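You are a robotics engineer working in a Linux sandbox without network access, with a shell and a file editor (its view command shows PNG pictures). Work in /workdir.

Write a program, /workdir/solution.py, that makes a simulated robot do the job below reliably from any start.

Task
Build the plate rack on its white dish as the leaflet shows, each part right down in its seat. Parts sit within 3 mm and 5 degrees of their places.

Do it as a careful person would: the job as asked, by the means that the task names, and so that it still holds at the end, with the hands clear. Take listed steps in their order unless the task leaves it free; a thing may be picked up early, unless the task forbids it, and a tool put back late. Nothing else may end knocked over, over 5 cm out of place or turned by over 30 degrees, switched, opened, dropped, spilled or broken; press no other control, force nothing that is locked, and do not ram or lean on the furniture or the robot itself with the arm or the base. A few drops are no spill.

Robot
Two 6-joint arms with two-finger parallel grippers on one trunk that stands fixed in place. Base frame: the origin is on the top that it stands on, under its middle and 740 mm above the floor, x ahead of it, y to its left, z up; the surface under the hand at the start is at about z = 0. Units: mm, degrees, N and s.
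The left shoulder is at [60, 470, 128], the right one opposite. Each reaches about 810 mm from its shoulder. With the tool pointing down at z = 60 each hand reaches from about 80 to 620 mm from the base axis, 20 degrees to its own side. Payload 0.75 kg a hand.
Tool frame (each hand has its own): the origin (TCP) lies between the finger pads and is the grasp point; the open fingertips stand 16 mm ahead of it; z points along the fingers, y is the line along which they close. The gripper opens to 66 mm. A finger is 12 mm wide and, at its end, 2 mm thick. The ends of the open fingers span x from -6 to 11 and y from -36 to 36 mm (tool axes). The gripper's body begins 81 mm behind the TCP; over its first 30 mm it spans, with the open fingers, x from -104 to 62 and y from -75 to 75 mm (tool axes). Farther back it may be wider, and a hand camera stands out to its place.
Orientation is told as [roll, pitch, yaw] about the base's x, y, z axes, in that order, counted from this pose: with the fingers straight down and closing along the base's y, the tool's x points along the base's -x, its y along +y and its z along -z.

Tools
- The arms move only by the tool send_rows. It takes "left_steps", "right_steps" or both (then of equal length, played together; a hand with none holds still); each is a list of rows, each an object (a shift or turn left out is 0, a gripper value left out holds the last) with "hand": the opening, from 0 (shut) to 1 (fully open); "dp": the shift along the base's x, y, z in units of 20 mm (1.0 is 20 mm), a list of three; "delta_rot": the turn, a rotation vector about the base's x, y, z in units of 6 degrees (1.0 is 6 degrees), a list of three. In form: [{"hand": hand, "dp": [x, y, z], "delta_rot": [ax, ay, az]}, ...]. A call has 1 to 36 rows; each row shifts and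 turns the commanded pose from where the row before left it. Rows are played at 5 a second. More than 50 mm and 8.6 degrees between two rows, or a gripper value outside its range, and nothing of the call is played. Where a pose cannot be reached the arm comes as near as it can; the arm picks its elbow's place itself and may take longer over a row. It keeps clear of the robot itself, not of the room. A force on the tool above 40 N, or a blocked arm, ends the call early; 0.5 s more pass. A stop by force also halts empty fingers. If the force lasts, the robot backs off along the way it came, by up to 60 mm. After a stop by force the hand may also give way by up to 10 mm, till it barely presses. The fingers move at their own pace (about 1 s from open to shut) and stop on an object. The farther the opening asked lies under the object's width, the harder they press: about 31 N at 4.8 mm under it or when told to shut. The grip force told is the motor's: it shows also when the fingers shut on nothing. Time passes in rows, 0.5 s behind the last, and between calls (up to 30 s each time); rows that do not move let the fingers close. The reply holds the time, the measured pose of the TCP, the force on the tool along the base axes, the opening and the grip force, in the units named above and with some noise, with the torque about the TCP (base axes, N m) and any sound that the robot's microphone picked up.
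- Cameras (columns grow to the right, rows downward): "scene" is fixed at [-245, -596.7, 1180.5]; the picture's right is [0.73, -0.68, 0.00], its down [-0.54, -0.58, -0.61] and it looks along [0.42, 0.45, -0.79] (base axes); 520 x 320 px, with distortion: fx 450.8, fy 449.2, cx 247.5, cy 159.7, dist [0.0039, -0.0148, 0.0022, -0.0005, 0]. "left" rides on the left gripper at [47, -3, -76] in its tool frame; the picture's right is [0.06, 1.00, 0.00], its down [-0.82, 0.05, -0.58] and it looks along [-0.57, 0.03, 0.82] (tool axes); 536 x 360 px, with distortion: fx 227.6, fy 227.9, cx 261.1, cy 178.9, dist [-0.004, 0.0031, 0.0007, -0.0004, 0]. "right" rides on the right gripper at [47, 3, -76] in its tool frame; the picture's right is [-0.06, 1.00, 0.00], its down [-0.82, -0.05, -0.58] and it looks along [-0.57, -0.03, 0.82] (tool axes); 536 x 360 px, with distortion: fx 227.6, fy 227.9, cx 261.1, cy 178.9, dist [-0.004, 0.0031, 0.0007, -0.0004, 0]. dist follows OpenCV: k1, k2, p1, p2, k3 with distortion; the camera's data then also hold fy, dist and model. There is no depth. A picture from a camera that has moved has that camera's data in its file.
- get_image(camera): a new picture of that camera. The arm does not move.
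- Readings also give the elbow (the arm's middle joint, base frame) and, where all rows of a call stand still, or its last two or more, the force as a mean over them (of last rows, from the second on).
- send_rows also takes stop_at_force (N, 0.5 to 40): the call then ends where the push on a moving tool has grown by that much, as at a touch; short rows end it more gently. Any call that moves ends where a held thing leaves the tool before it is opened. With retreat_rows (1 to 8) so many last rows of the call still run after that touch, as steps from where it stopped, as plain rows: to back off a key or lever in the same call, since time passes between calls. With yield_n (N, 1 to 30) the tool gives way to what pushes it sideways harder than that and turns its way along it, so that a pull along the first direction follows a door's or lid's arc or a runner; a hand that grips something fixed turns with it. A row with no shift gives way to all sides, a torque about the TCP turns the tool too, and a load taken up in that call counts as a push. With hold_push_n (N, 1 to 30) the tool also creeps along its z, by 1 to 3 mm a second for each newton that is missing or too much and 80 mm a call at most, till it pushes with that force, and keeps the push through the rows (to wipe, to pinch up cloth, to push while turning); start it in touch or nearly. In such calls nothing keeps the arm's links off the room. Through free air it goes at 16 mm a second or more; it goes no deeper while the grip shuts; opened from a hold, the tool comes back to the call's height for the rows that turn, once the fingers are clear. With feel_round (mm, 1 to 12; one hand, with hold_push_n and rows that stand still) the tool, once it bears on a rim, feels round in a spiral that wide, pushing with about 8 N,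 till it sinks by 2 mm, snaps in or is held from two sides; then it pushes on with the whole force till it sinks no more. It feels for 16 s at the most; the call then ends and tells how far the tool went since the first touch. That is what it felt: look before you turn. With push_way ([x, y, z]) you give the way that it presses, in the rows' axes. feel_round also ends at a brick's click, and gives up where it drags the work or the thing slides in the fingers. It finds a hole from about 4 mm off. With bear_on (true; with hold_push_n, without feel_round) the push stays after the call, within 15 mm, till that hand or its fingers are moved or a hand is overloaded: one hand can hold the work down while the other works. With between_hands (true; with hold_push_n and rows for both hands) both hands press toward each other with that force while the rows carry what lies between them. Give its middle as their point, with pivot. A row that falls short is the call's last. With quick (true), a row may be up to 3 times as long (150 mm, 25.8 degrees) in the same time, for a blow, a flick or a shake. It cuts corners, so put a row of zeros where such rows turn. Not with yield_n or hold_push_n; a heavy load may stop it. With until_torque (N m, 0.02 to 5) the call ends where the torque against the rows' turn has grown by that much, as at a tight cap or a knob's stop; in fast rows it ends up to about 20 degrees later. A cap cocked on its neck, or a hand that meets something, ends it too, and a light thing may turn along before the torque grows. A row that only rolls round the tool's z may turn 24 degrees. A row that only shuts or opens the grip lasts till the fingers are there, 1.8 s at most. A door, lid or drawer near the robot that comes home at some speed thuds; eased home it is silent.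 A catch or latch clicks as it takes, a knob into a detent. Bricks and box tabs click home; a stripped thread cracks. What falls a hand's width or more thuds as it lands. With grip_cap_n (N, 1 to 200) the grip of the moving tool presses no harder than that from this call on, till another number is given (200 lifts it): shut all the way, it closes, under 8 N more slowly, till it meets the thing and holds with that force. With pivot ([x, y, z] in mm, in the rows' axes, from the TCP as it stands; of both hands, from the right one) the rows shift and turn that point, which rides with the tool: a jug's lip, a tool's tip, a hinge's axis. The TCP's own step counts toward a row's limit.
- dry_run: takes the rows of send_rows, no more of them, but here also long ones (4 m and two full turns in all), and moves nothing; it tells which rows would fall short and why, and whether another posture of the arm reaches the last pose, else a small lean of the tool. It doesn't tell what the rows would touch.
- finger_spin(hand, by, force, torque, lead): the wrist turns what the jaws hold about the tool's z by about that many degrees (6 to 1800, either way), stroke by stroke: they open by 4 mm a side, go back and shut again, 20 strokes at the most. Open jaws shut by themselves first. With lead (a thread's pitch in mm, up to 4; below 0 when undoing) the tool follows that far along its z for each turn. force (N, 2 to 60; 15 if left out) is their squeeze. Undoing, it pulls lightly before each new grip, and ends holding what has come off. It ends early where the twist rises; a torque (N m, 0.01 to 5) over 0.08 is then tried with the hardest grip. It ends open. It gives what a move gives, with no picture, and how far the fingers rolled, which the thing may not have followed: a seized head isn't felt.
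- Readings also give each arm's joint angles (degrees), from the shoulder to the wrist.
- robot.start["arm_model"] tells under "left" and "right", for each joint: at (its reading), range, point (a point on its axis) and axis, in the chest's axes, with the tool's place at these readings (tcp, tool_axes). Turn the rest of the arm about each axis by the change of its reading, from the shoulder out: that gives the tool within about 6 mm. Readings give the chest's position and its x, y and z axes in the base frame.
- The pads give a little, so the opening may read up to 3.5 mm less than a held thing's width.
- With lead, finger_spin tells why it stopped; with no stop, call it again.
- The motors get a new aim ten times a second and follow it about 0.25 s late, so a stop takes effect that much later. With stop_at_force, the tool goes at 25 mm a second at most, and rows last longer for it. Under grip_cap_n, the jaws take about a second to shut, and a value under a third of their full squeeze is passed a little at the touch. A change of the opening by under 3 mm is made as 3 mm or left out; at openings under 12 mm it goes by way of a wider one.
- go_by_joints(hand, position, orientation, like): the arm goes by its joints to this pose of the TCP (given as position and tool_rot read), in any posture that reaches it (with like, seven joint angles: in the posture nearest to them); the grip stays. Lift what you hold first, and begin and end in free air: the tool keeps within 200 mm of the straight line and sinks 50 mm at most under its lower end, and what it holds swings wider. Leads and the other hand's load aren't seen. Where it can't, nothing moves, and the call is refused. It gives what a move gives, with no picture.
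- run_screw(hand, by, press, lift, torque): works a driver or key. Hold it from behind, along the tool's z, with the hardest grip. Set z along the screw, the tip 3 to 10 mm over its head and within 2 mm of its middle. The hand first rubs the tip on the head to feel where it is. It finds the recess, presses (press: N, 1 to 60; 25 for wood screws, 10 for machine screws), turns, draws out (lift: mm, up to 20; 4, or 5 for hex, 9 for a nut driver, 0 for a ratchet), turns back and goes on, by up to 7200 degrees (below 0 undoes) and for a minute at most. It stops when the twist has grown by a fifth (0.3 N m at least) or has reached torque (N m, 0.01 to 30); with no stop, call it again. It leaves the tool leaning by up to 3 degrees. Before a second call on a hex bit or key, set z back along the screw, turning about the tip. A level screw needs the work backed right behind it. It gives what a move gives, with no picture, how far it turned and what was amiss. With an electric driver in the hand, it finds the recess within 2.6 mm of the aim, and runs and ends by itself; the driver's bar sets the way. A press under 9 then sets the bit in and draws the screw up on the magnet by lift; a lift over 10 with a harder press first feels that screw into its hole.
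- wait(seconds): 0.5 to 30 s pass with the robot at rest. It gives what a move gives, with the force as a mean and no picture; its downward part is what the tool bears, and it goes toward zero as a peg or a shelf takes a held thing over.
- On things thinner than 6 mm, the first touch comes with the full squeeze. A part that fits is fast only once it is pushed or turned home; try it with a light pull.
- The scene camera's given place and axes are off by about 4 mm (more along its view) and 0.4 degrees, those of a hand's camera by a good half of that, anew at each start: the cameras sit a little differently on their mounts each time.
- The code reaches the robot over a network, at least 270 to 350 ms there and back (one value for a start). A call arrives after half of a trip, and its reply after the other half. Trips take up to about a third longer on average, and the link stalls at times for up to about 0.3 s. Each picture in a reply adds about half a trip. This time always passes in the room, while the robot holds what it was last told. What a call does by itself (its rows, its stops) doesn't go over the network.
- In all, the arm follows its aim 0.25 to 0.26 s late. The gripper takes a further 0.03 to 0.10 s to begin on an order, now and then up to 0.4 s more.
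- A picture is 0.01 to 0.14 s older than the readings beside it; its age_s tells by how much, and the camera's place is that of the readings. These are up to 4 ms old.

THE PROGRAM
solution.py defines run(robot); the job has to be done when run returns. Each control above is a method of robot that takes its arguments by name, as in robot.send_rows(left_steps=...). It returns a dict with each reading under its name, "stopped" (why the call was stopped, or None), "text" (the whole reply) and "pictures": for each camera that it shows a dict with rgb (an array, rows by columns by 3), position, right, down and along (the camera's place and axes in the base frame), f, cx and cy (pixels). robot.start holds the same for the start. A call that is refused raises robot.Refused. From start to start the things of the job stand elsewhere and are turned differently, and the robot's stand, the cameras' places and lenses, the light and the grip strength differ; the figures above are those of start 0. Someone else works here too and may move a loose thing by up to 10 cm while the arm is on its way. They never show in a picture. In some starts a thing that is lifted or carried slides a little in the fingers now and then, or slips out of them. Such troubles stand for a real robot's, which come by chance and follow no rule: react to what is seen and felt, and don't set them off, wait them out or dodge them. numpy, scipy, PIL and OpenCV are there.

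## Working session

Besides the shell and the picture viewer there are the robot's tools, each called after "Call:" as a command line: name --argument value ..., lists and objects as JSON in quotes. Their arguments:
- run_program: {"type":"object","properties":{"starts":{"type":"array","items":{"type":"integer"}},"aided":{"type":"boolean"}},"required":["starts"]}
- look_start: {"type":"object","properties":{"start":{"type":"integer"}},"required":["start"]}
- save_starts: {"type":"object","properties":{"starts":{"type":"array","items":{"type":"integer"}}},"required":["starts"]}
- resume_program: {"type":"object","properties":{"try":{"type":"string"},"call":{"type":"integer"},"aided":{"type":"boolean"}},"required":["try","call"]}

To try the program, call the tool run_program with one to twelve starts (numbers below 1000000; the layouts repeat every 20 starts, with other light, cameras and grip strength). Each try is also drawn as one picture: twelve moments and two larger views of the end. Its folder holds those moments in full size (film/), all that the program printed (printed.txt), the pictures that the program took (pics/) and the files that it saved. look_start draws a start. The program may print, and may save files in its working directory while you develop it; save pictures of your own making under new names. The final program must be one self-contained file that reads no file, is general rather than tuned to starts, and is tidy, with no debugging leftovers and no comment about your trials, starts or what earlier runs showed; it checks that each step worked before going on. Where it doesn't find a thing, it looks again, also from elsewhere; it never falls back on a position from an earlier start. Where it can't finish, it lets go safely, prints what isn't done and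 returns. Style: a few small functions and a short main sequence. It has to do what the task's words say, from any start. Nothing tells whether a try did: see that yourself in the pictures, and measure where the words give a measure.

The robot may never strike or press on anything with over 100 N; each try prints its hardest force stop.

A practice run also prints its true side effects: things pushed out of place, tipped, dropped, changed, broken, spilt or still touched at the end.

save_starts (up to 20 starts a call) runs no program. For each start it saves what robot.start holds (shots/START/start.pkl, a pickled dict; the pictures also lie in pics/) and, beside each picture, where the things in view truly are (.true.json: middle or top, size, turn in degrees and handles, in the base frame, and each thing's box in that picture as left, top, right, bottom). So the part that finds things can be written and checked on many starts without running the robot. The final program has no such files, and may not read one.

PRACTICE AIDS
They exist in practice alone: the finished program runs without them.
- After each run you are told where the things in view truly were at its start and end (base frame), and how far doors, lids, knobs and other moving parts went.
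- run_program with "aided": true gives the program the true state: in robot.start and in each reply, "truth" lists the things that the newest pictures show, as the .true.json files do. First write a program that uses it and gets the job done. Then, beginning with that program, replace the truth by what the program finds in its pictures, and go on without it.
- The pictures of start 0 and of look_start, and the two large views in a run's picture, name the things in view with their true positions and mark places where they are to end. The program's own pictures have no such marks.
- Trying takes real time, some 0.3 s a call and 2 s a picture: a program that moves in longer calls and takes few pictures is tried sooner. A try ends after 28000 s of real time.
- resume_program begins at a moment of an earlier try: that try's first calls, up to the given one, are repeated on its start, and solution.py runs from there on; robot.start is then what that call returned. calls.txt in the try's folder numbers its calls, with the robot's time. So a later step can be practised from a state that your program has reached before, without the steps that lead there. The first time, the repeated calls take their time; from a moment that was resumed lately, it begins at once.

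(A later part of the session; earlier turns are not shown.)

```bash
cd /workdir && cat src/e_scene.py src/f_moves.py
```

```text
# ---------------------------------------------------------------- the furniture, in the board's frame

def on_board(x, y):
    """Whether points are over the board, whose frame is that of the dish as it first stands on it."""
    return (abs(x - 40) <= 160) & (abs(y) <= 430)


def box_points(step, *spans):
    return np.mgrid[[slice(low, high + 1, step) for low, high in spans]].reshape(3, -1).T


def ground_points():
    """Points 5 mm under the tops of dish, board and table."""
    x, y, _ = box_points(10, (-250, 380), (-600, 600), (0, 0)).T
    outside = np.maximum(abs(x) - 105, abs(y) - 175)
    return np.c_[x, y, np.select([outside < 0, outside < 10, on_board(x, y)], [DISH_FLOOR, 14, 0], -BOARD_TOP) - 5]


BOARD_EDGES = box_edges([(-120, 200, -430, 430, -BOARD_TOP, 0)], WOOD)
RIM_EDGES = box_edges(SHAPES["dish"].boxes[-4:], WHITE)
LEAFLET = np.array([(229 + 0.6 * z, y, z) for _, y, z in box_points(10, (0, 0), (-210, 220), (-16, 320))])
FURNITURE = np.vstack([ground_points(), LEAFLET, box_points(20, (-250, 420), (WALL, WALL), (0, 440)),
                       box_points(20, (420, 420), (-600, WALL), (0, 440))])


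# ---------------------------------------------------------------- what is known of the scene

GOOD_MATCH = 0.2
LEAST_EVIDENCE = {"hoop": 15, "peg": 12, "divider": 12, "divider stand": 25}
FIXTURES = ["dish", *STANDS]
OUT_OF_THE_WAY = at(z=-1000)


class Thing:
    """A part or a fixture; its pose T is in the base frame, or in the tool frame of the arm that holds it."""

    def __init__(self, kind, slot):
        self.kind, self.shape, self.slot = kind, SHAPES[kind], slot
        self.T, self.holder, self.seat, self.lost = OUT_OF_THE_WAY @ at(300), None, None, True
        self.hits, self.samples, self.matched = 0, 0, False

    def world(self):
        return self.holder.tool() @ self.T if self.holder else self.T

    def twists(self, size):
        """How the thing moves with each number of the filter's state."""
        matrix = self.holder.twists(self.holder.q, size) if self.holder else np.zeros((6, size))
        matrix[:, self.slot] += adjoint(self.world())
        return matrix

    def doubt(self, amount):
        """The covariance of a slip between the fingers, a lean in the seat or a shift on the table, of about 1 mm."""
        if self.holder:
            slide, roll = (0.15 * amount, max(amount, 0.7)) if self.kind == "hoop" else (amount, 0.2 * amount)
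            return spread((amount, 0.1 * amount, slide), (roll, 1.5 * amount, 0.2 * amount), inv(self.T) @ PADS)
        if self.kind in SLENDER and self.T[2, 2] > 0.9:
            return spread(amount / 4, amount * np.array([0.8, 0.4, 0.2]))
        middle = pose(self.shape.size * (0, 0, 0.5), self.T[:3, :3].T)
        return spread(amount * np.array([1, 1, 0.3]), amount * np.array([0.3, 0.3, 1]), middle)

    def overlaps(self, shape, T):
        return (box_distance(apply(inv(self.world()) @ T, shape.edges[:, :3]), self.shape.boxes) < 2).mean() > 0.3

    def correct(self, change):
        if not self.lost:
            self.T = self.T @ pose_of(change)

    def unseat(self):
        if self.seat:
            self.seat.part, self.seat = None, None

    def lose(self):
        self.unseat()
        self.lost = True


class Scene:
    """The Kalman filter over both arms' errors and all things' poses."""

    def __init__(self, robot, kinds):
        self.arms = [Arm(robot, side, slice(36 * k, 36 * k + 36)) for k, side in enumerate(("left", "right"))]
        self.things = [Thing(kind, slice(72 + 6 * k, 78 + 6 * k)) for k, kind in enumerate(kinds)]
        self.dish, self.size = self.things[0], 72 + 6 * len(kinds)
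        self.cov = np.diag(np.r_[np.tile(ARM_DOUBT.ravel(), 2), np.ones(6 * len(kinds))] ** 2)
        self.rack, self.stands, self.board = rack_seats(self.dish), [], OUT_OF_THE_WAY
        for stand in self.things:
            kind, depth, places = STANDS.get(stand.kind, (None, 0, []))
            for part, place in zip([part for part in self.things if part.kind == kind], places):
                part.seat = Seat.on(stand, kind, depth, place)
                part.seat.part = part
                self.stands.append(part.seat)

    def known(self, *but):
        return [thing for thing in self.things if not thing.lost and thing not in but]

    def borne_by(self, fixture):
        """The parts that sit in a fixture, or in those parts, from the lowest up."""
        return [seat.part for seat in self.stands + self.rack if seat.part and seat.fixture() is fixture]

    def lose_if_gone(self, fixture):
        """Raises Trouble if the last picture should have shown much of a fixture and its parts, but did not."""
        group = [fixture] + self.borne_by(fixture)
        if sum(thing.samples * (-2 if thing.matched else 1) for thing in group) > 100:
            for thing in group:
                thing.lost = True
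            raise Trouble(f"the {fixture.kind} is not seen where it was")

    def seats(self, kind):
        return [seat for seat in self.stands + self.rack if seat.kind == kind and None not in seat.bearers()]

    def put(self, thing, T, doubt, moves_with=None, holder=None):
        """Gives a thing a new pose, whose error is that of another thing plus a doubt."""
        link = adjoint(inv(T)) @ moves_with.twists(self.size) if moves_with else np.zeros((6, self.size))
        rows = link @ self.cov
        self.cov[thing.slot], self.cov[:, thing.slot] = rows, rows.T
        self.cov[thing.slot, thing.slot] = rows @ link.T + doubt
        thing.T, thing.holder, thing.lost, thing.hits = T, holder, False, 0

    def put_in(self, part, seat):
        """Takes a part to be in this seat, with all the play that it has there."""
        height, lean = (0.2, (2, 1, 0.4)) if part.kind in SLENDER else (0.8, 0.3)
        self.put(part, seat.place(), spread((0.7, 0.6, height), lean), seat.bearers()[0])
        seat.part, part.seat = part, seat

    def loosen(self, thing, amount):
        self.cov[thing.slot, thing.slot] += thing.doubt(amount)
        thing.hits = 0

    def drift(self, arm, keep, scale=1.0):
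        """Lets the part of an arm's error that its model doesn't explain fade to this share, and adds a new one."""
        numbers = np.arange(self.size)[arm.slot].reshape(6, 6)[DRIFT]
        arm.error[DRIFT] *= keep
        self.cov[numbers] *= keep
        self.cov[:, numbers] *= keep
        self.cov[numbers, numbers] += (1 - keep ** 2) * (scale * ARM_DOUBT[DRIFT]) ** 2

    def seen_moving(self, view, things):
        """How things seem to move in a view, each in its own frame, with each number of the state."""
        camera = view.arm.twists(view.q, self.size, camera=True)
        return np.vstack([adjoint(inv(thing.world())) @ (thing.twists(self.size) - camera) for thing in things])

    def fuse(self, H, prior, twist, information):
        """Spreads a fitted twist, which had this prior covariance, over the whole state."""
        gain = self.cov @ H.T
        change = gain @ np.linalg.solve(prior, twist)
        self.cov -= gain @ np.linalg.solve(np.eye(len(prior)) + information @ prior, information) @ gain.T
        self.cov = (self.cov + self.cov.T) / 2
        for member in self.arms + self.things:
            member.correct(change[member.slot])

    def placed(self, view, things):
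        into_camera = inv(view.camera())
        return [(thing.shape, into_camera @ thing.world()) for thing in things]

    def samples_in(self, view, thing):
        return len(visible_edges(view, *self.placed(view, [thing])[0], self.placed(view, self.known(thing)))[0])

    def update(self, view, group, least=GOOD_MATCH):
        """Corrects the state by those of these things that match the picture; False if none does."""
        if not group:
            return False
        H = self.seen_moving(view, group)
        prior = H @ self.cov @ H.T + np.kron(np.eye(len(group)), spread(0.12, 0.06))
        twist, information, grades, _ = match(view, self.placed(view, group), prior,
                                              self.placed(view, self.known(*group)))
        if grades.min() < least:
            return self.update(view, [thing for thing, value in zip(group, grades) if value >= least], least)
        self.fuse(H, prior, twist, information)
        for thing in group:
            thing.hits, thing.matched = thing.hits + 1, True
        return True

    def observe(self, view, things):
        """Takes in a picture: first the things that are well known, all together, then each of the others."""
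        arm, told = view.arm, view.arm.chain(view.q)[0]
        way = np.linalg.norm(step_between(arm.last_seen_from, told) * (1, 1, 1, 200, 200, 200))
        arm.last_seen_from = told
        self.drift(arm, np.exp(-(way + 1) / 100))
        for thing in things:
            thing.matched, thing.samples = False, self.samples_in(view, thing)
        things = sorted([thing for thing in things if thing.samples >= 12], key=lambda thing: -thing.samples)
        steady = [thing for thing in things if thing.hits >= 2 and not thing.holder]
        if not self.update(view, steady) and sum(thing.samples for thing in steady) > 100:
            self.drift(arm, 0, 4)
            self.update(view, steady, 1.3 * GOOD_MATCH)
        for thing in things:
            if thing not in steady:
                self.update(view, [thing])

    def tried(self, view, thing, T, doubt, shape=None):
        """Fits a thing to a picture from a guess, and changes nothing; gives the evidence for it and its pose."""
        twist, _, grades, counts = match(view, [(shape or thing.shape, inv(view.camera()) @ T)], doubt,
                                         self.placed(view, self.known(thing)))
        return (grades[0] - GOOD_MATCH) * counts[0], T @ pose_of(twist)

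    def follow_slip(self, view, part):
        """Tries out ways for a held part to have slid, turned or rolled, and enters one that fits clearly better."""
        pads, now = part.holder.tool() @ PADS, part.world()
        down = unit(pads[2, :3] * (-1, 0, -1))
        gain, slips = 1.35, [at(*depth * down, pitch=turn) for depth, turn in product((0, 9, 18), (-12, 0, 12))]
        if part.kind == "hoop":
            gain, slips = 1.1, slips[:3] + [at(roll=turn) for turn in (-12, -8, -4, 4, 8, 12)]
        fits = [self.tried(view, part, pads @ slip @ inv(pads) @ now, part.doubt(2.5)) for slip in slips]
        merit, T = max([(0, now)] + [fit for fit in fits if (fit[1] @ inv(now) @ pads - pads)[2, 3] < 2], key=first)
        play = spread((0.7, 0.3, 0.7), (0.6, 1, 0.6), inv(part.T) @ PADS)
        if merit > gain * (max(self.tried(view, part, now, play)[0], 0) + 1.8):
            self.put(part, inv(part.holder.tool()) @ T, part.doubt(1.5), holder=part.holder)

    def guesses(self, view, thing, shape, attitudes):
        """Where a picture seems to show a thing, apart from the known ones: score, pose and view."""
        hulls = [apply(T, np.array(list(product(*box)))) for other, T in self.placed(view, self.known(thing))
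                 for box in other.boxes]
        free = view.free_of([hull for hull in hulls if hull[:, 2].min() > 20], 2)
        return [(*guess, view) for attitude in attitudes for guess in likely_poses(view, shape, attitude, free)]

    def leaning_guesses(self, views, thing):
        """Where the pictures together seem to show a thing of rods, in any attitude, near its last place."""
        rods = thing.shape.edges[thing.shape.edges[:, 13] > 0]
        rods = rods[np.unique(rods[:, :3], axis=0, return_index=True)[1][::2]]
        placed = [(other.shape.edges, other.world()) for other in self.known(thing)]
        placed += [(BOARD_EDGES, self.board), (RIM_EDGES, self.dish.T)]
        sights = []
        for view in views:
            leaflet = apply(inv(view.taken_from) @ self.board, LEAFLET)
            free = view.free_of([leaflet[leaflet[:, 2] > 20]] if leaflet[:, 2].max() > 20 else [], 2)
            sights.append((view, free * rod_evidence(view, int(rods[:, 12].max()), rods[0, 13], unexplained(view, placed))))
        spots = np.mgrid[-180:180:3, -180:180:3, 3:170:3].reshape(3, -1).T + thing.T[:3, 3] * (1, 1, 0)
        found = rod_poses(sights, rods, spots, lambda p: BOARD_TOP * on_board(*apply(inv(self.board), p).T[:2]).T)
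        return [(score, T, max(sights, key=lambda sight: rod_support([sight], T[None], rods))[0]) for score, T in found]

    def detect(self, thing, views, attitudes, places=()):
        """Searches pictures for a thing at these places and wherever it may rest, and enters it if it is found."""
        shape = thing.shape
        for part in self.borne_by(thing):
            shape = shape.plus(part.shape, inv(thing.T) @ part.seat.place())
        guesses = [guess for view in views for guess in self.guesses(view, thing, shape, attitudes)]
        guesses = sorted(guesses, key=first, reverse=True)[:10] + list(product([0], places, views))
        if thing.kind in ("hoop", "peg") and views:
            guesses += self.leaning_guesses(views, thing)
        rivals = self.known(thing, *[bearer for seat in self.seats(thing.kind) for bearer in seat.bearers()])
        best = (LEAST_EVIDENCE.get(thing.kind, 40), None, None)
        for _, T, view in guesses:
            merit, T = self.tried(view, thing, T, spread(4, (4, 4, 3), pose((0, 0, 0), T[:3, :3].T)), shape)
            if merit > 0 and not any(other.overlaps(shape, T) for other in rivals):
                merit += sum(self.tried(other, thing, T, spread(4, 1.5), shape)[0] for other in views if other is not view)
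                LOG('  guess', thing.kind, round(_, 2), round(merit), T)
                best = max(best, (merit, T, view), key=first)
        if best[2]:
            self.adopt(thing, *best[1:], views)
        return best[2] is not None

    def adopt(self, thing, T, view, views):
        """Enters a thing that seems to be at T in one view, and refines its pose by all the views."""
        if thing.kind == "peg" and not abs(T[2, 2]) > 0.95:
            T = T @ at(yaw=np.degrees(np.arctan2(-T[2, 0], T[2, 1])))
        if thing.kind not in FIXTURES:
            self.put(thing, T, spread(30, 10))
        elif thing.lost:
            level = at(*T[:2, 3], BOARD_TOP, yaw=np.degrees(np.arctan2(T[1, 0], T[0, 0])))
            self.put(thing, level, spread((30, 30, 0.2), (0.03, 0.03, 8)))
        H, noise = self.seen_moving(view, [thing]), spread(3, 1.5)
        prior = H @ self.cov @ H.T
        self.fuse(H, prior, prior @ np.linalg.solve(prior + noise, twist_of(inv(thing.T) @ T)), np.linalg.inv(noise))
        for other in sorted(views, key=lambda other: (other is not view, -self.samples_in(other, thing))):
            self.observe(other, [thing])


# ---------------------------------------------------------------- moving about and looking

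PARKED = (240, 440, 280, 0, 10, 0)
LOOKOUTS = [(300, 100, 220, 0, 20, 0), (280, 320, 240, 0, 18, 0), (470, 320, 220, 0, 20, 0),
            (470, 160, 175, 0, 0, -90), (470, 400, 220, 0, 10, -90), (290, 420, 230, 0, 15, -90)]
RACK_LOOKOUTS = [(300, 100, 220, 0, 20, 0), (270, 10, 220, 0, 15, 0)]


def obstacles(scene, *but):
    """Points on the furniture and on all things, also on those that were not where they had last been seen."""
    things = [thing for thing in scene.things if not thing.holder and thing not in (scene.dish, *but)]
    return np.vstack([apply(scene.board, FURNITURE)] + [apply(thing.T, thing.shape.edges[::2, :3]) for thing in things])


def clearance(points, tool, opening, held=None):
    """How near the points come to the hand at this pose and to what it holds; 30 if all are farther off."""
    nearest = 30.0
    for T, boxes in [(tool, hand_boxes(opening))] + ([(tool @ held.T, held.shape.boxes)] if held else []):
        local = apply(inv(T), points)
        near = ((local > boxes[:, :, 0].min(axis=0) - 30) & (local < boxes[:, :, 1].max(axis=0) + 30)).all(axis=1)
        nearest = min(nearest, box_distance(local[near], boxes).min(initial=30))
    return nearest


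def joint_path(arm, *stops):
    """Readings from each stop to the next, one a row, at an easy pace."""
    path = []
    for a, b in zip(stops, stops[1:]):
        step = step_between(arm.chain(a)[0], arm.chain(b)[0])
        rows = max(np.linalg.norm(step[:3]) / 24, np.degrees(np.linalg.norm(step[3:])) / 5,
                   np.degrees(np.abs(b - a).max()) / 5)
        path += [a + part * (b - a) for part in eased(int(rows) + 3)] if rows > 0.05 else [b]
    return path


def lifted(arm, q, height):
    """The readings for the tool straight above where it is at q: at this height, or as near as the arm can go."""
    T = arm.tool(q)
    solutions = (arm.solve(raised(T, lift), 0, q) for lift in np.arange(height - T[2, 3], 0, -15))
    return next((higher for higher in solutions if higher is not None), q)


def travel(scene, arm, goal, lowest=0):
    """Goes up, across and down to the goal, only as high as is needed to stay clear of everything."""
    end, points, best = arm.solve(goal, margin=0), obstacles(scene), (-1, [])
    if end is None:
        raise Trouble(f"the {arm.side} arm cannot reach that place")
    for height in np.arange(max(lowest, min(arm.tool()[2, 3], goal[2, 3])), 400, 20):
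        stops = [lifted(arm, arm.q, height), lifted(arm, end, height)]
        if arm.tool(sum(stops) / 2)[2, 3] < height - 30:
            stops.insert(1, lifted(arm, sum(stops) / 2, height))
        room = min(clearance(points, arm.tool(q), arm.opening, arm.held) for q in joint_path(arm, *stops))
        if room > best[0] + 1:
            best = (room, stops)
        if room > 20:
            break
    LOG('  travel room', round(best[0]), 'height', round(height), len(best[1]))
    if best[0] < 4:
        raise Trouble(f"there is no free way for the {arm.side} arm")
    arm.follow(joint_path(arm, arm.q, *best[1], end))


def on_side(arm, x, y, z, roll, pitch, yaw):
    """A tool pose that is given for the left arm, mirrored for the right one."""
    return pointing_down(x, arm.sign * y, z, arm.sign * roll, pitch, arm.sign * yaw)


def park(scene, arm):
    goal = on_side(arm, *PARKED)
    if np.linalg.norm(arm.tool()[:3, 3] - goal[:3, 3]) > 60:
        travel(scene, arm, goal, 200)


def make_way(scene, arm):
    """Gets the other arm out of this one's way."""
    for other in scene.arms:
        if other is not arm:
            park(scene, other)


def lookouts(arms, places):
    return [(arm, on_side(arm, *place)) for arm in arms for place in places]


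def glance(scene, arm):
    view = arm.picture()
    scene.observe(view, scene.known())
    view.taken_from = view.camera()
    return view


def views_from(scene, spots):
    """Takes in a picture from each of these (arm, tool pose) that is free and within reach."""
    views = []
    for arm, goal in spots:
        if arm.solve(goal, margin=0) is not None and clearance(obstacles(scene), goal, FULL_OPENING) > 20:
            try:
                make_way(scene, arm)
                travel(scene, arm, goal, 190)
                views.append(glance(scene, arm))
            except Trouble as trouble:
                print(f"A view is left out: {trouble}.")
    return views


def find(scene, thing, views=(), arms=()):
    """Searches these pictures for a thing, then new ones from other places, the nearest to its last place first."""
    spots = sorted(lookouts(arms or scene.arms, LOOKOUTS), key=lambda spot: np.linalg.norm((spot[1] - thing.T)[:2, 3]))
    spots = [(arm, at(*RANDOM.uniform(-25, 25, 2)) @ goal) for arm, goal in spots * 3]
    near = [] if views else [glance(scene, arm) for arm in scene.arms]
    places = [thing.T] + [seat.place() for seat in scene.seats(thing.kind) if not seat.part]
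    places = [T for T in places if T[2, 3] > -20]
    lies = [raised(resting(thing.kind, *lie), z) for lie in LIES.get(thing.kind, []) for z in (BOARD_TOP, 0)]
    while not (scene.detect(thing, views, lies[:1] or [at(z=BOARD_TOP)], places) or scene.detect(thing, views, lies[1:])):
        if not spots:
            raise Impasse(f"the {thing.kind} is not found")
        views, spots = near + views_from(scene, spots[:4]), spots[4:]
    for part in scene.borne_by(thing):
        scene.put_in(part, part.seat)


def survey(scene):
    """Finds the dish with each arm, then the stands with their parts, then the loose parts."""
    views = views_from(scene, lookouts(scene.arms, LOOKOUTS))
    for arm in scene.arms:
        find(scene, scene.dish, [view for view in views if view.arm is arm], [arm])
    scene.board = scene.dish.T
    for thing in scene.things:
        if thing.lost:
            find(scene, thing, views)
    for view in views:
        scene.observe(view, [seat.part for seat in scene.stands])


def look(scene, arm, part, shift):
    """Takes in a picture, which has to show a part that may have shifted by about this much, or else its seat."""
    if part.holder and arm.opening < EMPTY:
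        raise Trouble(f"the {part.kind} has left the fingers")
    view = arm.picture()
    if part.holder:
        scene.follow_slip(view, part)
    scene.loosen(part, shift)
    scene.observe(view, scene.known())
    if not any(thing.matched for thing in [part] + (part.seat.bearers() if part.seat else [])):
        scene.loosen(part, 5)
        if not scene.update(view, [part], 1.2 * GOOD_MATCH):
            if part.seat:
                scene.lose_if_gone(part.seat.fixture())
            if not part.holder:
                part.lose()
            raise Trouble(f"the {part.kind} is not seen where it should be")
```

```bash
cd /workdir && cat src/g_skills.py
```

```text
# ---------------------------------------------------------------- choosing a move

Move = namedtuple("Move", "arm part take_turn grip seat set_turn")
NO_WAY = (np.inf, None)


def withdrawal(shape, in_hand):
    """How far the tool has to go back for its fingertips to be clear of a part that is at this pose in it."""
    points = apply(in_hand, shape.edges[:, :3])
    return 28 - points[abs(points[:, 0]) < 20, 2].min(initial=10)


def roomiest(points, tool, width):
    """The most room that the fingers can have round this width and among these points, and the opening for it."""
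    return max((min((opening - width) / 2, *(clearance(points, tool @ at(z=-back), opening) for back in (0, 20))),
                opening) for opening in np.minimum(width + np.array([16, 12, 8]), FULL_OPENING))


@lru_cache(None)
def easiest_turn(scene, arm, part, rank, seat):
    """The cost and the turn for a grip on a part that is in a seat, or else where it is now."""
    T, lift = (seat.place(), seat.overlook()) if seat else (part.T, LIFT)
    grip, best = GRIPS[part.kind][rank], NO_WAY
    back = at(z=-withdrawal(part.shape, inv(grip.tool)) - 20)
    for turn in turns_of(part.kind):
        tool = T @ turn @ grip.tool
        q = arm.solve(tool) if tool[2, 2] < -0.42 else None
        if q is not None and all(arm.solve(away, seed=q) is not None for away in (raised(tool, lift), tool @ back)):
            room = roomiest(obstacles(scene, part), tool, grip.width)[0]
            strain = 0.5 * abs(q[5]) + abs(q[3]) + 4 * max(0, 1 - q[2]) + 20 * max(0, 0.5 - q[4])
            best = min(best, (0.7 * (8 - room) + strain, turn) if room > 1.5 else NO_WAY, key=first)
    return best


def easiest_move(scene, parts, source, seat):
    """The cost and the move that brings one of these parts into a seat, from a source or else from where it is."""
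    best, fallen = NO_WAY, {part: not upright(part.kind, source.place() if source else part.T) for part in parts}
    for (rank, grip), arm, part in product(enumerate(GRIPS[seat.kind]), scene.arms, parts):
        cost = 0.5 * rank + seat.setbacks * RANDOM.random()
        if cost < best[0] and (fallen[part] or not grip.for_fallen):
            take_cost, take_turn = easiest_turn(scene, arm, part, rank, source)
            if cost + take_cost < best[0]:
                set_cost, set_turn = easiest_turn(scene, arm, part, rank, seat)
                move = Move(arm, part, take_turn, grip, seat, set_turn)
                best = min(best, (cost + take_cost + set_cost, move), key=first)
    return best


def rests(scene, part, lie):
    """Free places on the board where a part can be put like this for a new grip; the taller, the more room it gets."""
    shape, points = part.shape, apply(inv(scene.board), obstacles(scene, part))
    for x, y, yaw in RANDOM.uniform((-100, -400, 0), (180, 400, 360), (5000, 3)):
        T = at(x, y, yaw=yaw) @ resting(part.kind, *lie)
        edges = apply(T, shape.edges[:, :3])
        if on_board(*edges.T[:2]).all():
            if box_distance(apply(inv(T), points[points[:, 2] > 0]), shape.boxes).min() > 15 + edges[:, 2].max() / 6:
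                yield Seat.on(scene.dish, part.kind, 0, inv(scene.dish.T) @ scene.board @ T)


def easiest_way(scene, parts, source, seat, halfways, stops):
    """Like easiest_move, with so many stops at halfway places; gives the whole cost and the first move."""
    best = NO_WAY if stops else easiest_move(scene, parts, source, seat)
    for halfway in halfways if stops else []:
        cost, move = easiest_move(scene, parts, source, halfway)
        if cost < best[0]:
            cost += easiest_way(scene, [move.part], halfway, seat, halfways, stops - 1)[0]
            best = min(best, (cost, move), key=first)
    return best


def ways(scene, parts, seat):
    """Tries ever longer ways into a seat: straight, by another seat, and by rests on the board."""
    halfways = [other for other in scene.seats(seat.kind) if not other.part and other is not seat]
    yield from (easiest_way(scene, parts, None, seat, halfways, stops) for stops in (0, 1))
    for lie in [(90, 0)] if seat.kind in SLENDER else [(0, 0), (0, 90), (0, 90), (90, 0)]:
        halfways += islice(rests(scene, parts[0], lie), 40)
    yield from (easiest_way(scene, parts[:1], None, seat, halfways, stops) for stops in (1, 2))


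def next_move(scene, seat):
    """The first move of the shortest way to fill this seat, with a part that lies loose at it before any other."""
    done = scene.rack[:scene.rack.index(seat)]
    parts = [part for part in scene.known() if part.kind == seat.kind and part.seat not in done]
    near = [part for part in parts if not part.seat and np.linalg.norm((part.T - seat.place())[:2, 3]) < 70]
    easiest_turn.cache_clear()
    for _, move in ways(scene, near or parts, seat):
        if move:
            return move
    raise Trouble(f"no arm can bring a {seat.kind} to its seat")


# ---------------------------------------------------------------- taking and setting parts

LIFT = 48
NUDGES = [(0, 0), (0, 0), (0, 1.2), (0, -1.2), (1.5, 0.6), (-1.5, -0.6), (1.5, -1.2), (-1.5, 1.2)]


def approach(scene, move):
    """Brings the open fingers round a part, by sight."""
    arm, part, hold = move.arm, move.part, move.take_turn @ move.grip.tool
    clear = withdrawal(part.shape, inv(hold))
    make_way(scene, arm)
    arm.set_opening(FULL_OPENING)
    travel(scene, arm, part.T @ hold @ at(z=-clear - 20))
    look(scene, arm, part, 0.7 if part.seat else 2)
    arm.move = move
    arm.set_opening(roomiest(obstacles(scene, part), part.T @ hold, move.grip.width)[1])
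    for back in (clear, 0):
        arm.settle(part.T @ hold @ at(z=-back), within=1.3)
        look(scene, arm, part, 0.3)
    arm.settle(part.T @ hold, within=1.3)


def grasp(scene, move):
    """Shuts the fingers on a part, whose own frame is then turned to suit the grip, and notes where it was."""
    arm, part, grip = move.arm, move.part, move.grip
    arm.close()
    if arm.opening < EMPTY or abs(arm.opening - grip.width + 1.5) > 3:
        raise Trouble(f"the fingers shut to {arm.opening} mm on the {part.kind}")
    misses = [(seat.depth, *seat.miss(part)) for seat in scene.seats(part.kind)]
    sunk = max([0] + [depth - above for depth, beside, above in misses if beside < 8])
    arm.origin = Seat.on(scene.dish, part.kind, sunk, inv(scene.dish.T) @ part.T @ move.take_turn)
    off = twist_of(inv(arm.tool()) @ part.T @ move.take_turn @ grip.tool) * (1, 0, 1, part.kind == "hoop", 1, 0)
    LOG('  grasp off', off[:3], np.degrees(off[3:]), 'op', arm.opening)
    part.unseat()
    scene.put(part, pose_of(off) @ inv(grip.tool), spread(0.5, 0.5, grip.tool), holder=arm)
    arm.held, arm.load = part, WEIGHTS[part.kind]


def lift(scene, arm):
    """Lifts the held part free and checks that it is still held well."""
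    part = arm.held
    arm.slide(raised(arm.tool(), max(LIFT, arm.origin.depth + 20)), speed=6)
    look(scene, arm, part, 1.3)
    slip = twist_of(inv(PADS) @ part.T @ arm.move.grip.tool @ PADS)
    if np.linalg.norm(slip[:3]) > 10 or np.linalg.norm(slip[3:]) > np.radians(12):
        raise Trouble(f"the {part.kind} has slipped in the fingers")


def over(seat, turn, part, height, nudge=(0, 0)):
    """The tool pose that holds a part this high over its seat."""
    return at(*nudge, height) @ seat.place() @ turn @ inv(part.T)


def line_up(scene, arm, seat, turn, nudge):
    """Brings the feet of the held part down to just over their places, by sight."""
    part = arm.held
    for height in (14, 8):
        arm.slide(over(seat, turn, part, seat.depth + height, nudge))
        look(scene, arm, part, 0.2)
    arm.sink_to(over(seat, turn, part, seat.depth + 4, nudge), apply(part.T, FEET[part.kind]))


def lower(arm, goal):
    """Lowers the tool till it is at the goal, sinks no more or bears on something."""
    for _ in range(4):
        before = arm.tool()[2, 3]
        arm.slide(goal, speed=2.5)
        LOG('  lower', (arm.tool()[:3, 3] - goal[:3, 3]), arm.push)
        if arm.tool()[2, 3] - goal[2, 3] < 1.2 or before - arm.tool()[2, 3] < 0.8 or arm.push > 5:
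            return


def thread_in(arm, seat, turn, nudge):
    """Lowers the held part in short steps, and no farther once it bears on something."""
    for depth in np.arange(2, min(seat.depth - 2, 20), 3.5):
        arm.slide(over(seat, turn, arm.held, seat.depth - depth, nudge), speed=2.5)
        LOG('entered', depth, np.round(seat.miss(arm.held), 1), arm.push)
        if arm.push > 4:
            return
    lower(arm, over(seat, turn, arm.held, 0.7 if seat.kind in SLENDER else -1.5))


def feel_in(arm, seat):
    """Feels for the way in for a block that is caught, as long as that gets it deeper."""
    part, above = arm.held, np.inf
    while seat.depth and max(3.5, seat.depth / 4) < seat.miss(part)[1] < above - 2:
        above = seat.miss(part)[1]
        arm.feel_down()
        LOG('felt', np.round(seat.miss(part), 1))


def insert(scene, arm, seat, turn):
    """Brings the held part over a seat, lines it up by sight and lowers it in."""
    part = arm.held
    travel(scene, arm, over(seat, turn, part, seat.overlook()))
    look(scene, arm, part, 1)
    if seat in scene.rack:
        scene.lose_if_gone(scene.dish)
    if clearance(obstacles(scene), over(seat, turn, part, 0), arm.opening) < 0.5:
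        raise Trouble(f"the {part.kind} is held so that the hand has no room at its seat")
    for nudge in np.add(NUDGES, (0, 0.7 * arm.sign * (part.kind == "rail"))):
        line_up(scene, arm, seat, turn, nudge)
        thread_in(arm, seat, turn, nudge)
        if part.kind not in SLENDER:
            feel_in(arm, seat)
        look(scene, arm, part, 1)
        LOG('after lower', np.round(seat.miss(part), 1))
        if seat.miss(part)[1] < max(5, seat.depth / 4):
            return
        arm.slide(raised(arm.tool(), max(5, seat.depth + 22 - seat.miss(part)[1])))
        scene.drift(arm, 0, 2.5)
        look(scene, arm, part, 1.5)
    raise Trouble(f"the {part.kind} does not go into its seat")


def cage(arm, seated):
    """Lets a hoop come to rest between barely open fingers, clear of the one that would tip it as they open."""
    arm.set_opening(9.0)
    for _ in range(5):
        aside = (inv(arm.tool()) @ seated @ PADS)[1, 3] + 0.6
        LOG('  cage', round(aside, 1), arm.opening)
        if abs(aside) < 0.8:
            break
        arm.slide(arm.tool() @ at(y=aside))
    arm.send([{}] * 3)


def let_go(scene, arm):
    """Opens the fingers as far as there is room, and backs away."""
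    part, width = arm.move.part, arm.move.grip.width
    if arm.held:
        scene.put(part, part.world(), spread(1, 1), part)
    arm.held, arm.load, arm.move = None, 0.0, None
    arm.set_opening(roomiest(obstacles(scene, part), arm.tool(), width)[1])
    arm.slide(arm.tool() @ at(z=-withdrawal(part.shape, inv(arm.tool()) @ part.T) - 20))
    arm.set_opening(FULL_OPENING)


def carry_out(scene, move):
    """Takes a part, sets it upright in its seat, lets go and looks whether it sits well."""
    arm, part, seat = move.arm, move.part, move.seat
    approach(scene, move)
    beside, above = seat.miss(part)
    grasp(scene, move)
    if beside > 6 or above > 3:
        lift(scene, arm)
        insert(scene, arm, seat, move.set_turn)
    seated = over(seat, seat.turn_for(part), part, 0)
    if part.kind == "hoop":
        cage(arm, seated)
    else:
        arm.settle(raised(seated, arm.tool()[2, 3] - seated[2, 3]), within=2.5)
    let_go(scene, arm)
    scene.put_in(part, seat)
    look(scene, arm, part, 0)
    if seat in scene.rack:
        seat.check()


def free_hand(scene, arm):
    """After a setback: puts back what is still held, or else lowers it till it touches, and lets go."""
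    part = arm.move.part
    if arm.held:
        arm.close()
        try:
            if arm.opening >= EMPTY:
                insert(scene, arm, arm.origin, at())
        except Trouble:
            if arm.opening >= EMPTY:
                arm.touch_down(280, 4, 12)
    fell = arm.held and arm.opening < EMPTY
    try:
        let_go(scene, arm)
    finally:
        part.lose()
        part.T = OUT_OF_THE_WAY @ part.T if fell else part.T


# ---------------------------------------------------------------- the job

THINGS = (["dish", "hoop stand", "peg stand", "cup"] + ["rail", "bar"] * 2 + ["divider stand", "divider"]
          + ["hoop"] * 6 + ["peg"] * 4)


def recover(scene):
    """Frees the hands, and looks for all parts whose place is no longer known."""
    for arm in scene.arms:
        if arm.move:
            free_hand(scene, arm)
    for thing in scene.things:
        if thing.lost:
            find(scene, thing)


def fill(scene, seat):
    """Makes moves till the seat has its part, trying anew after each setback."""
    for _ in range(10 - seat.setbacks):
        if seat.part:
            return
        try:
            recover(scene)
            carry_out(scene, next_move(scene, seat))
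        except Trouble as trouble:
            print(f"Setback: {trouble}.")
            seat.setbacks += 1
    if not seat.part:
        raise Impasse(f"a {seat.kind} could not be set")


def inspect(scene):
    """Looks the rack over from both sides, and frees each seat whose slender part no longer sits well."""
    seats = [seat for seat in scene.rack if seat.part and seat.kind in SLENDER]
    for seat in seats:
        scene.put_in(seat.part, seat)
    views_from(scene, lookouts(scene.arms, RACK_LOOKOUTS))
    for seat in seats:
        try:
            seat.check()
        except Trouble as trouble:
            print(f"Setback: {trouble}.")
            seat.setbacks += 1


def build(scene):
    """Fills the seats in the leaflet's order, with an inspection after each kind of slender part."""
    for kind in SLENDER:
        last = max(k for k, seat in enumerate(scene.rack) if seat.kind == kind)
        while not all(seat.part for seat in scene.rack[:last + 1]):
            for seat in scene.rack[:last + 1]:
                fill(scene, seat)
            inspect(scene)


def finish(scene):
    """Frees the hands, moves them clear and tells what isn't done."""
    for arm in sorted(scene.arms, key=lambda arm: not arm.move):
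        try:
            if arm.move:
                free_hand(scene, arm)
            park(scene, arm)
        except Trouble as trouble:
            print(f"The {arm.side} arm is not parked: {trouble}.")
    undone = [seat.kind for seat in scene.rack if not seat.part or seat.part.lost or max(seat.miss(seat.part)) > 3]
    print("Not in its seat: " + ", ".join(undone) + "." if undone else "The rack is built.")


def LOG(*a):
    pass


def run(robot):
    scene = Scene(robot, THINGS)
    try:
        survey(scene)
        build(scene)
    except (Trouble, Impasse, robot.Refused) as trouble:
        print(f"Giving up: {trouble}.")
    finish(scene)
```

```bash
cd /workdir && sed -n 75,135p src/c_vision.py; cat src/z_debug.py; cat inj.py; cat build.py; ls; ls cases
```

```text
    point, way, a, b = (edges[:, i:i + 3] @ np.swapaxes(T[..., :3, :3], -1, -2) for i in (0, 3, 6, 9))
    point = point + T[..., None, :3, 3]
    ray, radius = unit(point), edges[:, 13]
    normal = np.cross(way, ray)
    seen_a, seen_b = -(a * ray).sum(-1), -(b * ray).sum(-1)
    apart = 400 * np.linalg.norm(normal, axis=-1) / np.linalg.norm(point, axis=-1)
    facing = ((np.maximum(seen_a, seen_b) > 0.05) | (radius > 0)) & (apart > 0.2 + np.arange(len(edges)) * 0.618 % 0.8)
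    normal = unit(normal) * np.where((normal * (a + b)).sum(-1, keepdims=True) < 0, -1, 1)
    return point + normal * radius[:, None], normal, facing, np.minimum(seen_a, seen_b) > 0.03


def hidden(points, boxes, T, grow):
    """Which points (camera frame) lie behind the boxes of a thing at pose T."""
    eye, rays = inv(T)[:3, 3], (points @ T[:3, :3] + 1e-9)[:, None]
    t0, t1 = (boxes[:, :, 0] - grow - eye) / rays, (boxes[:, :, 1] + grow - eye) / rays
    enter, leave = np.minimum(t0, t1).max(axis=2), np.maximum(t0, t1).min(axis=2)
    end = 1 - (1 + 3 * max(grow, 0)) / np.linalg.norm(rays, axis=2)
    return ((enter < leave) & (enter > 0) & (enter < end)).any(axis=1)


def visible_edges(view, shape, T, others):
    """A shape's unhidden samples: pixels, normals, crease?, colours, pixel widths, pixel shifts per twist."""
    points, normals, facing, crease = outline(shape.edges, T)
    pixels = view.pixels(points)
    keep = np.flatnonzero(facing & (points[:, 2] > 20) & (view.free[view.cells(pixels)] > 0))
    for boxes, place, grow in [(shape.boxes, T, -0.3)] + [(other.boxes, place, 0.3) for other, place in others]:
        if len(keep):
            keep = keep[~hidden(points[keep], boxes, place, grow)]
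    widths = np.linalg.norm(pixels - view.pixels(points - normals * shape.edges[:, 14:]), axis=1)[keep]
    points, normals = points[keep], unit(normals[keep, :2])
    slope = np.c_[normals, -(normals * points[:, :2]).sum(1) / points[:, 2]] * view.lens["f"] / points[:, 2:]
    slope = slope @ T[:3, :3]
    shifts = np.c_[slope, np.cross(apply(inv(T), points), slope)]
    return pixels[keep], normals, crease[keep], shape.edges[keep, 12].astype(int), widths, shifts


def single_edges(view, pixels, normals, crease, colours, reach):
    """Along each sample's normal, in half pixels: the offsets of picture edges and how well they suit it."""
    offsets = np.arange(-reach - 2, reach + 2.1, 0.5)

    def profile(image, aside=0):
        spots = (pixels + aside * normals[:, ::-1] * (-1, 1))[:, None] + offsets[:, None] * normals[:, None]
        return cv2.remap(image, spots.astype(np.float32), None, cv2.INTER_LINEAR, borderMode=cv2.BORDER_REPLICATE)

    shade = sum(profile(view.image, aside) for aside in (-1, 0, 1)) / 3
    change = shade[:, 2:] - shade[:, :-2]
    step = cv2.GaussianBlur(np.linalg.norm(change, axis=2), (3, 1), 0)
    before, step, after = step[:, 2:-4], step[:, 3:-3], step[:, 4:-2]
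    fits = sum(profile(view.colours[c]) * (colours == c)[:, None] for c in set(colours))
    inner, outer = fits[:, 1:-7], fits[:, 7:-1]
    suits = np.where(crease[:, None], np.maximum(inner, outer) * (0.3 + 0.7 * np.minimum(inner, outer)),
                     inner * (1 - 0.4 * outer))
    suits = np.where((colours == HOLE)[:, None], inner * (change[:, 3:-3].sum(axis=2) < 0), suits)
    suits = suits * ((step > before) & (step >= after)) * profile(view.free)[:, 4:-4]
    fine = 0.25 * np.clip((before - after) / np.minimum(before - 2 * step + after, -1e-6), -1, 1)
    return offsets[4:-4] + fine, suits * contrast(step, shade[:, 4:-4].mean(axis=2))


def edges_across(view, pixels, normals, crease, colours, widths, reach):
    """Like single_edges, but a sample with a width suits much less where no edge faces it that far off."""
    offsets, suits = single_edges(view, pixels, normals, crease, colours, reach)
import pickle, traceback, time, os, sys, json
np.set_printoptions(suppress=True, linewidth=220, precision=1)
import warnings; warnings.filterwarnings('ignore', 'Gimbal')
class Rec:
    def __init__(s, robot): s.r = robot; s.start = robot.start; s.Refused = robot.Refused; s.n = 0; s.log = []; s.truth = robot.start.get('truth'); s.clock = 0
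    def __getattr__(s, name):
        f = getattr(s.r, name)
        def g(**kw):
            out = f(**kw); s.n += 1
            o = {k: v for k, v in out.items() if k not in ('pictures', 'text')}
            o['pictures'] = {c: {k: v for k, v in p.items() if k != 'rgb'} for c, p in out.get('pictures', {}).items()}
            if out.get('stopped') or 'sound' in out.get('text', '') or 'heard' in out.get('text', ''): LOG('!!', out.get('stopped'), [l for l in out['text'].splitlines() if 'sound' in l or 'heard' in l])
            s.log.append((name, kw, o)); s.clock = out.get('clock', s.clock)
            if name == 'get_image': s.truth = out.get('truth')
            return out
        return g
    def __reduce__(s): return (dict, ())
import types
_m = types.ModuleType('prog'); sys.modules['prog'] = _m
for _c in (Scene, Thing, Arm, Shape, Seat, View, Grip, Move): _c.__module__ = 'prog'; setattr(_m, _c.__name__, _c)
REC = None; LF = None; DS = []
def LOG(*a):
    print('%4d %5.0f' % (REC.n, REC.clock), *[show(x) if getattr(x, 'shape', 0) == (4, 4) else x for x in a], file=LF, flush=True)
def show(T): return np.r_[T[:3, 3], Rotation.from_matrix(T[:3, :3]).as_euler('xyz', degrees=True)].round(1)
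def overlay(scene, view, s=2):
    m = cv2.resize(np.clip(view.image ** .8 * 230, 0, 255).astype(np.uint8), None, fx=s, fy=s, interpolation=cv2.INTER_CUBIC)
    C = inv(view.camera()); placed = {t: (t.shape, C @ t.world()) for t in scene.known()}; out = {}
    for t in placed:
        e = visible_edges(view, *placed[t], [p for k, p in placed.items() if k is not t])
        if len(e[0]) < 1: continue
        off, su = edges_across(view, *e[:5], 3); q = (su * np.exp(-.5 * (off / .8) ** 2)).max(1); out[t] = (len(q), q.mean())
        for (u, w), c in zip(e[0], q): cv2.circle(m, (int((u + .5) * s), int((w + .5) * s)), 1, (0, 255, 0) if c > .2 else (255, 0, 255), -1)
    return m, out
NAMES = dict(bar='cross bar', rail='long rail', hoop='plate hoop', peg='glass peg', cup='cutlery cup', divider='cup divider')
def true_of(scene, t):
    tr = REC.truth
    if not tr or t.kind not in NAMES: return ''
    tr = tr['things'] if isinstance(tr, dict) else tr
    D = at(305.5, 0, 16) @ inv(scene.dish.T); c = apply(D @ t.world(), t.shape.size * (0, 0, .5))
    c0 = [x for x in tr if x['name'] == NAMES[t.kind]]
    if not c0: return ''
    x = min(c0, key=lambda x: np.linalg.norm(c - x['centre']))
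    return 'true %s yaw %s tilt %s err %s' % (np.array(x['centre']), x['yaw'], x['tilt'], (c - x['centre']).round(1))
LAST = []
_picture = Arm.picture
def _pic(arm): LAST[:] = [_picture(arm)]; return LAST[0]
Arm.picture = _pic
def report(scene, part=None, shift=0):
    v = LAST.pop(); arm = v.arm
    m, out = overlay(scene, v); cv2.putText(m, str(REC.n), (8, 30), 0, 1, (255, 255, 0), 2)
    cv2.imwrite('ov_%04d.jpg' % REC.n, m[:, :, ::-1], [1, 88])
    LOG('look', arm.side[0], show(arm.tool()), 'op', arm.opening, ' '.join('%s%s:%d/%.2f' % (t.kind[:3], '' if t.matched else '?', *x) for t, x in out.items() if x[0] > 40 or t is part))
    if part: LOG('    ', part.kind, 'held' if part.holder else '', show(part.T), 'dish:', show(inv(scene.dish.T) @ part.world()), true_of(scene, part))
    DS.append(dict(n=REC.n, shift=shift, lens={k: x for k, x in v.lens.items() if k != 'rgb'}, side=arm.side, opening=arm.opening, tool=arm.tool(), mount=arm.mount(), white=arm.white,
                   things=[(t.kind, t.world(), t.holder is arm, t is part, t.matched) for t in scene.known()], truth=REC.truth))
_look = look
def look(scene, arm, part, shift):
    LAST.clear()
    try: return _look(scene, arm, part, shift)
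    finally:
        if LAST: report(scene, part, shift)
_views_from = views_from
def views_from(scene, spots):
    out = []
    for spot in spots:
        LAST.clear(); out += _views_from(scene, [spot])
        if LAST and not scene.dish.lost: report(scene)
    return out
def logged(name):
    f = globals()[name]
    def g(*a, **k):
        LOG('>', name)
        try: return f(*a, **k)
        except Trouble as e: LOG('TROUBLE in', name, e); raise
    globals()[name] = g
for _n in ('approach', 'grasp', 'lift', 'insert', 'let_go', 'free_hand', 'find', 'inspect', 'next_move'): logged(_n)
_carry_out = carry_out
def carry_out(scene, move):
    LOG('=== move', move.seat.kind, scene.rack.index(move.seat) if move.seat in scene.rack else show(move.seat.place()), move.arm.side, 'grip', [g is move.grip for g in GRIPS[move.seat.kind]].index(True))
    try: return _carry_out(scene, move)
    except Trouble as e: LOG('SETBACK', e); raise
_recover = recover
def recover(scene):
    if not any(a.move for a in scene.arms): pickle.dump(scene, open('snap_%04d.pkl' % REC.n, 'wb'))
    return _recover(scene)
_run = run
RESUME = None
def run(robot):
    global REC, LF
    REC = Rec(robot); LF = open('log.txt', 'w'); t0 = time.process_time()
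    try:
        if RESUME:
            scene = pickle.load(open(RESUME, 'rb')); REC.n = int(RESUME[-8:-4])
            for a in scene.arms: a.robot = REC
            if not hasattr(scene, 'board'): scene.board = scene.dish.T
            for t in scene.things: t.shape = SHAPES[t.kind]
            for a in scene.arms: a.push = 0; a.sign = np.sign(a.hinges[0, 1])
            try: globals().get('experiment', build)(scene)
            except (Trouble, Impasse) as e: print('Giving up', e)
            finish(scene)
        else: _run(REC)
    except Exception as e:
        LOG(traceback.format_exc()); print('EXC', REC.n, repr(e))
    finally:
        pickle.dump(REC.log, open('rec.pkl', 'wb')); pickle.dump(DS, open('ds.pkl', 'wb')); print('calls', REC.n, 'clock', REC.clock, 'cpu', round(time.process_time() - t0))


# staged drops (practice only)
PLAN = {}; ARMED = []; COUNT = {}
_follow = Arm.follow
def _fol(arm, path):
    if not ARMED: return _follow(arm, path)
    part = ARMED.pop(); _follow(arm, path[:max(2, int(part * len(path)))])
    LOG('!! STAGED DROP', arm.held.kind, show(arm.held.world())); print('staged drop', arm.held.kind, REC.n)
    arm.set_opening(min(66, arm.opening + 12)); arm.close()
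    raise Trouble('the held thing left the tool')
Arm.follow = _fol
def staged(name):
    f = globals()[name]
    def g(scene, arm, *a):
        k = arm.held.kind
        if name == 'lift': COUNT[k] = COUNT.get(k, 0) + 1
        if k in PLAN and PLAN[k][:2] == (COUNT[k], name): ARMED.append(PLAN.pop(k)[2])
        return f(scene, arm, *a)
    globals()[name] = g
staged('lift'); staged('insert')
CHANCES = dict(hoop=(.6, 6), peg=(1, 6), cup=(.25, 1), divider=(.7, 1))
def build(scene):
    rng = np.random.default_rng(int(abs(sum(REC.start['left_position'])) * 10))
    for k, (p, n) in CHANCES.items():
        if rng.random() < p:
            ph = 'lift' if rng.random() < .4 else 'insert'
            PLAN[k] = (int(rng.integers(1, n + 1)), ph, rng.uniform(.7, 1) if ph == 'lift' else rng.uniform(.1, 1))
    LOG('PLAN', PLAN)
    for seat in scene.rack:
        if None in seat.bearers(): continue
        try: fill(scene, seat)
        except Impasse as e:
            LOG('IMPASSE', e); print('IMPASSE', REC.n, e)
            for a in scene.arms:
                if a.move: free_hand(scene, a)
            for t in scene.things:
                if t.lost: t.lost, t.T = False, OUT_OF_THE_WAY
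    inspect(scene)
import glob,sys
parts=sorted(glob.glob('/workdir/src/[a-y]*_*.py'))
s=''.join(open(p).read() for p in parts).rstrip()+'\n'
open('/workdir/prog.py','w').write(s)
if len(sys.argv)>1:
    if sys.argv[1]=='debug': s+='\n\n'+open('/workdir/src/z_debug.py').read()
    if len(sys.argv)>2: s=s.replace('RESUME = None','RESUME = %r'%('/workdir/runs/%s/snap_%04d.pkl'%(sys.argv[2],int(sys.argv[3]))))
    open('/workdir/solution.py','w').write(s)
print(len(s.splitlines()),'lines')
ba.pkl
ba.py
build.py
cams.pkl
cases
core0.py
crop.py
cs.py
cv.py
drops.py
ds
ds.py
e1.py
e10.py
e11.py
e12.py
e13.py
e14.py
e2.py
e3.py
e4.py
e5.py
e6.py
e7.py
e8.py
e9.py
err.py
ev.py
exp1.py
fake.py
fr.py
hp.py
inj.py
j2.py
j3.py
j4.py
j5.py
jlog.py
leaf2.py
lg.sh
lib1.py
log.pkl
m0.py
mont.py
old
pics
plot.py
poses.py
prog.py
raw.py
rc.py
replay.py
rp.py
rp2.py
rs.py
rs2.py
rs3.py
runs
shapes0.py
sheet.py
shots
solution.py
src
st.py
st2.py
st3.py
start0
sub.py
survey.py
sv.py
t10.py
t11.py
t12.py
t13.py
t14.py
t15.py
t2.py
t20.py
t3.py
t4.py
t5.py
t6.py
t7.py
t8.py
t9.py
t_det.py
t_survey.py
u1.py
u10.py
u11.py
u2.py
u3.py
u4.py
u5.py
u6.py
u7.py
u8.py
u9.py
v
viz.py
w1.py
w2.py
w3.py
x1.py
x2.py
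x3.py
x4.py
x5.py
x6.py
x7.py
x8.py
x9.py
y1.py
z1.py
z2.py
z3.py
z4.py
023_start46_362.pkl
023_start46_362_found.pkl
023_start46_641.pkl
023_start49_228.pkl
023_start49_228_found.pkl
023_start49_641.pkl
023_start49_641_found.pkl
023_start56_233.pkl
023_start56_750.pkl
023_start56_750_found.pkl
023_start57_632.pkl
023_start60_268.pkl
023_start62_226.pkl
023_start62_645.pkl
023_start62_645_found.pkl
023_start67_663.pkl
023_start72_391.pkl
023_start72_391_found.pkl
023_start79_469.pkl
023_start79_469_found.pkl
024_start80_343.pkl
024_start80_343_found.pkl
```

```bash
cd /workdir && cat drops.py; ls runs | sed 's/_start.*//' | uniq -c | tail -12; python drops.py 02 01 2>&1 | tail -70
```

```text
import pickle,glob,re,sys
import numpy as np
NAMES = dict(bar='cross bar', rail='long rail', hoop='plate hoop', peg='glass peg', cup='cutlery cup', divider='cup divider')
for f in sorted(sum([glob.glob(f'runs/{p}*/log.txt') for p in sys.argv[1:]],[])):
    L=open(f).read().splitlines();rec=None;kind=None
    for i,l in enumerate(L):
        w=l.split()
        if '=== move' in l: kind=w[4]
        if 'STAGED DROP' in l or ('!!' in l and 'left the tool' in l):
            rec=rec or pickle.load(open(f.replace('log.txt','rec.pkl'),'rb'));n=int(w[0]);n0=int(L[0].split()[0])
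            odd=None
            for k in range(n-n0,min(len(rec),n-n0+40)):
                tr=rec[k][2].get('truth');tr=tr['things'] if isinstance(tr,dict) else tr or []
                for x in tr:
                    if x['name']==NAMES[kind] and rec[k][0]=='get_image' and 8<x['tilt']<172 and not odd: odd=x
            nxt=[re.sub(' +',' ',m)[:60].strip() for m in L[i+1:] if '=== move' in m or 'IMPASSE' in m or 'TROUBLE in next' in m or 'SETBACK' in m][1:4]
            print(f.split('/')[1],n,kind,odd and (odd['centre'],odd['yaw'],odd['tilt'],odd['foot_top_z']),'|'.join(nxt)[:150])
      2 012
      2 013
      2 014
      1 015
      8 016
      4 017
     12 018
      1 020
      1 021
     12 022
     12 023
      4 024
Traceback (most recent call last):
  File "/workdir/drops.py", line 15, in <module>
    if x['name']==NAMES[kind] and rec[k][0]=='get_image' and 8<x['tilt']<172 and not odd: odd=x
                  ~~~~~^^^^^^
KeyError: None
```

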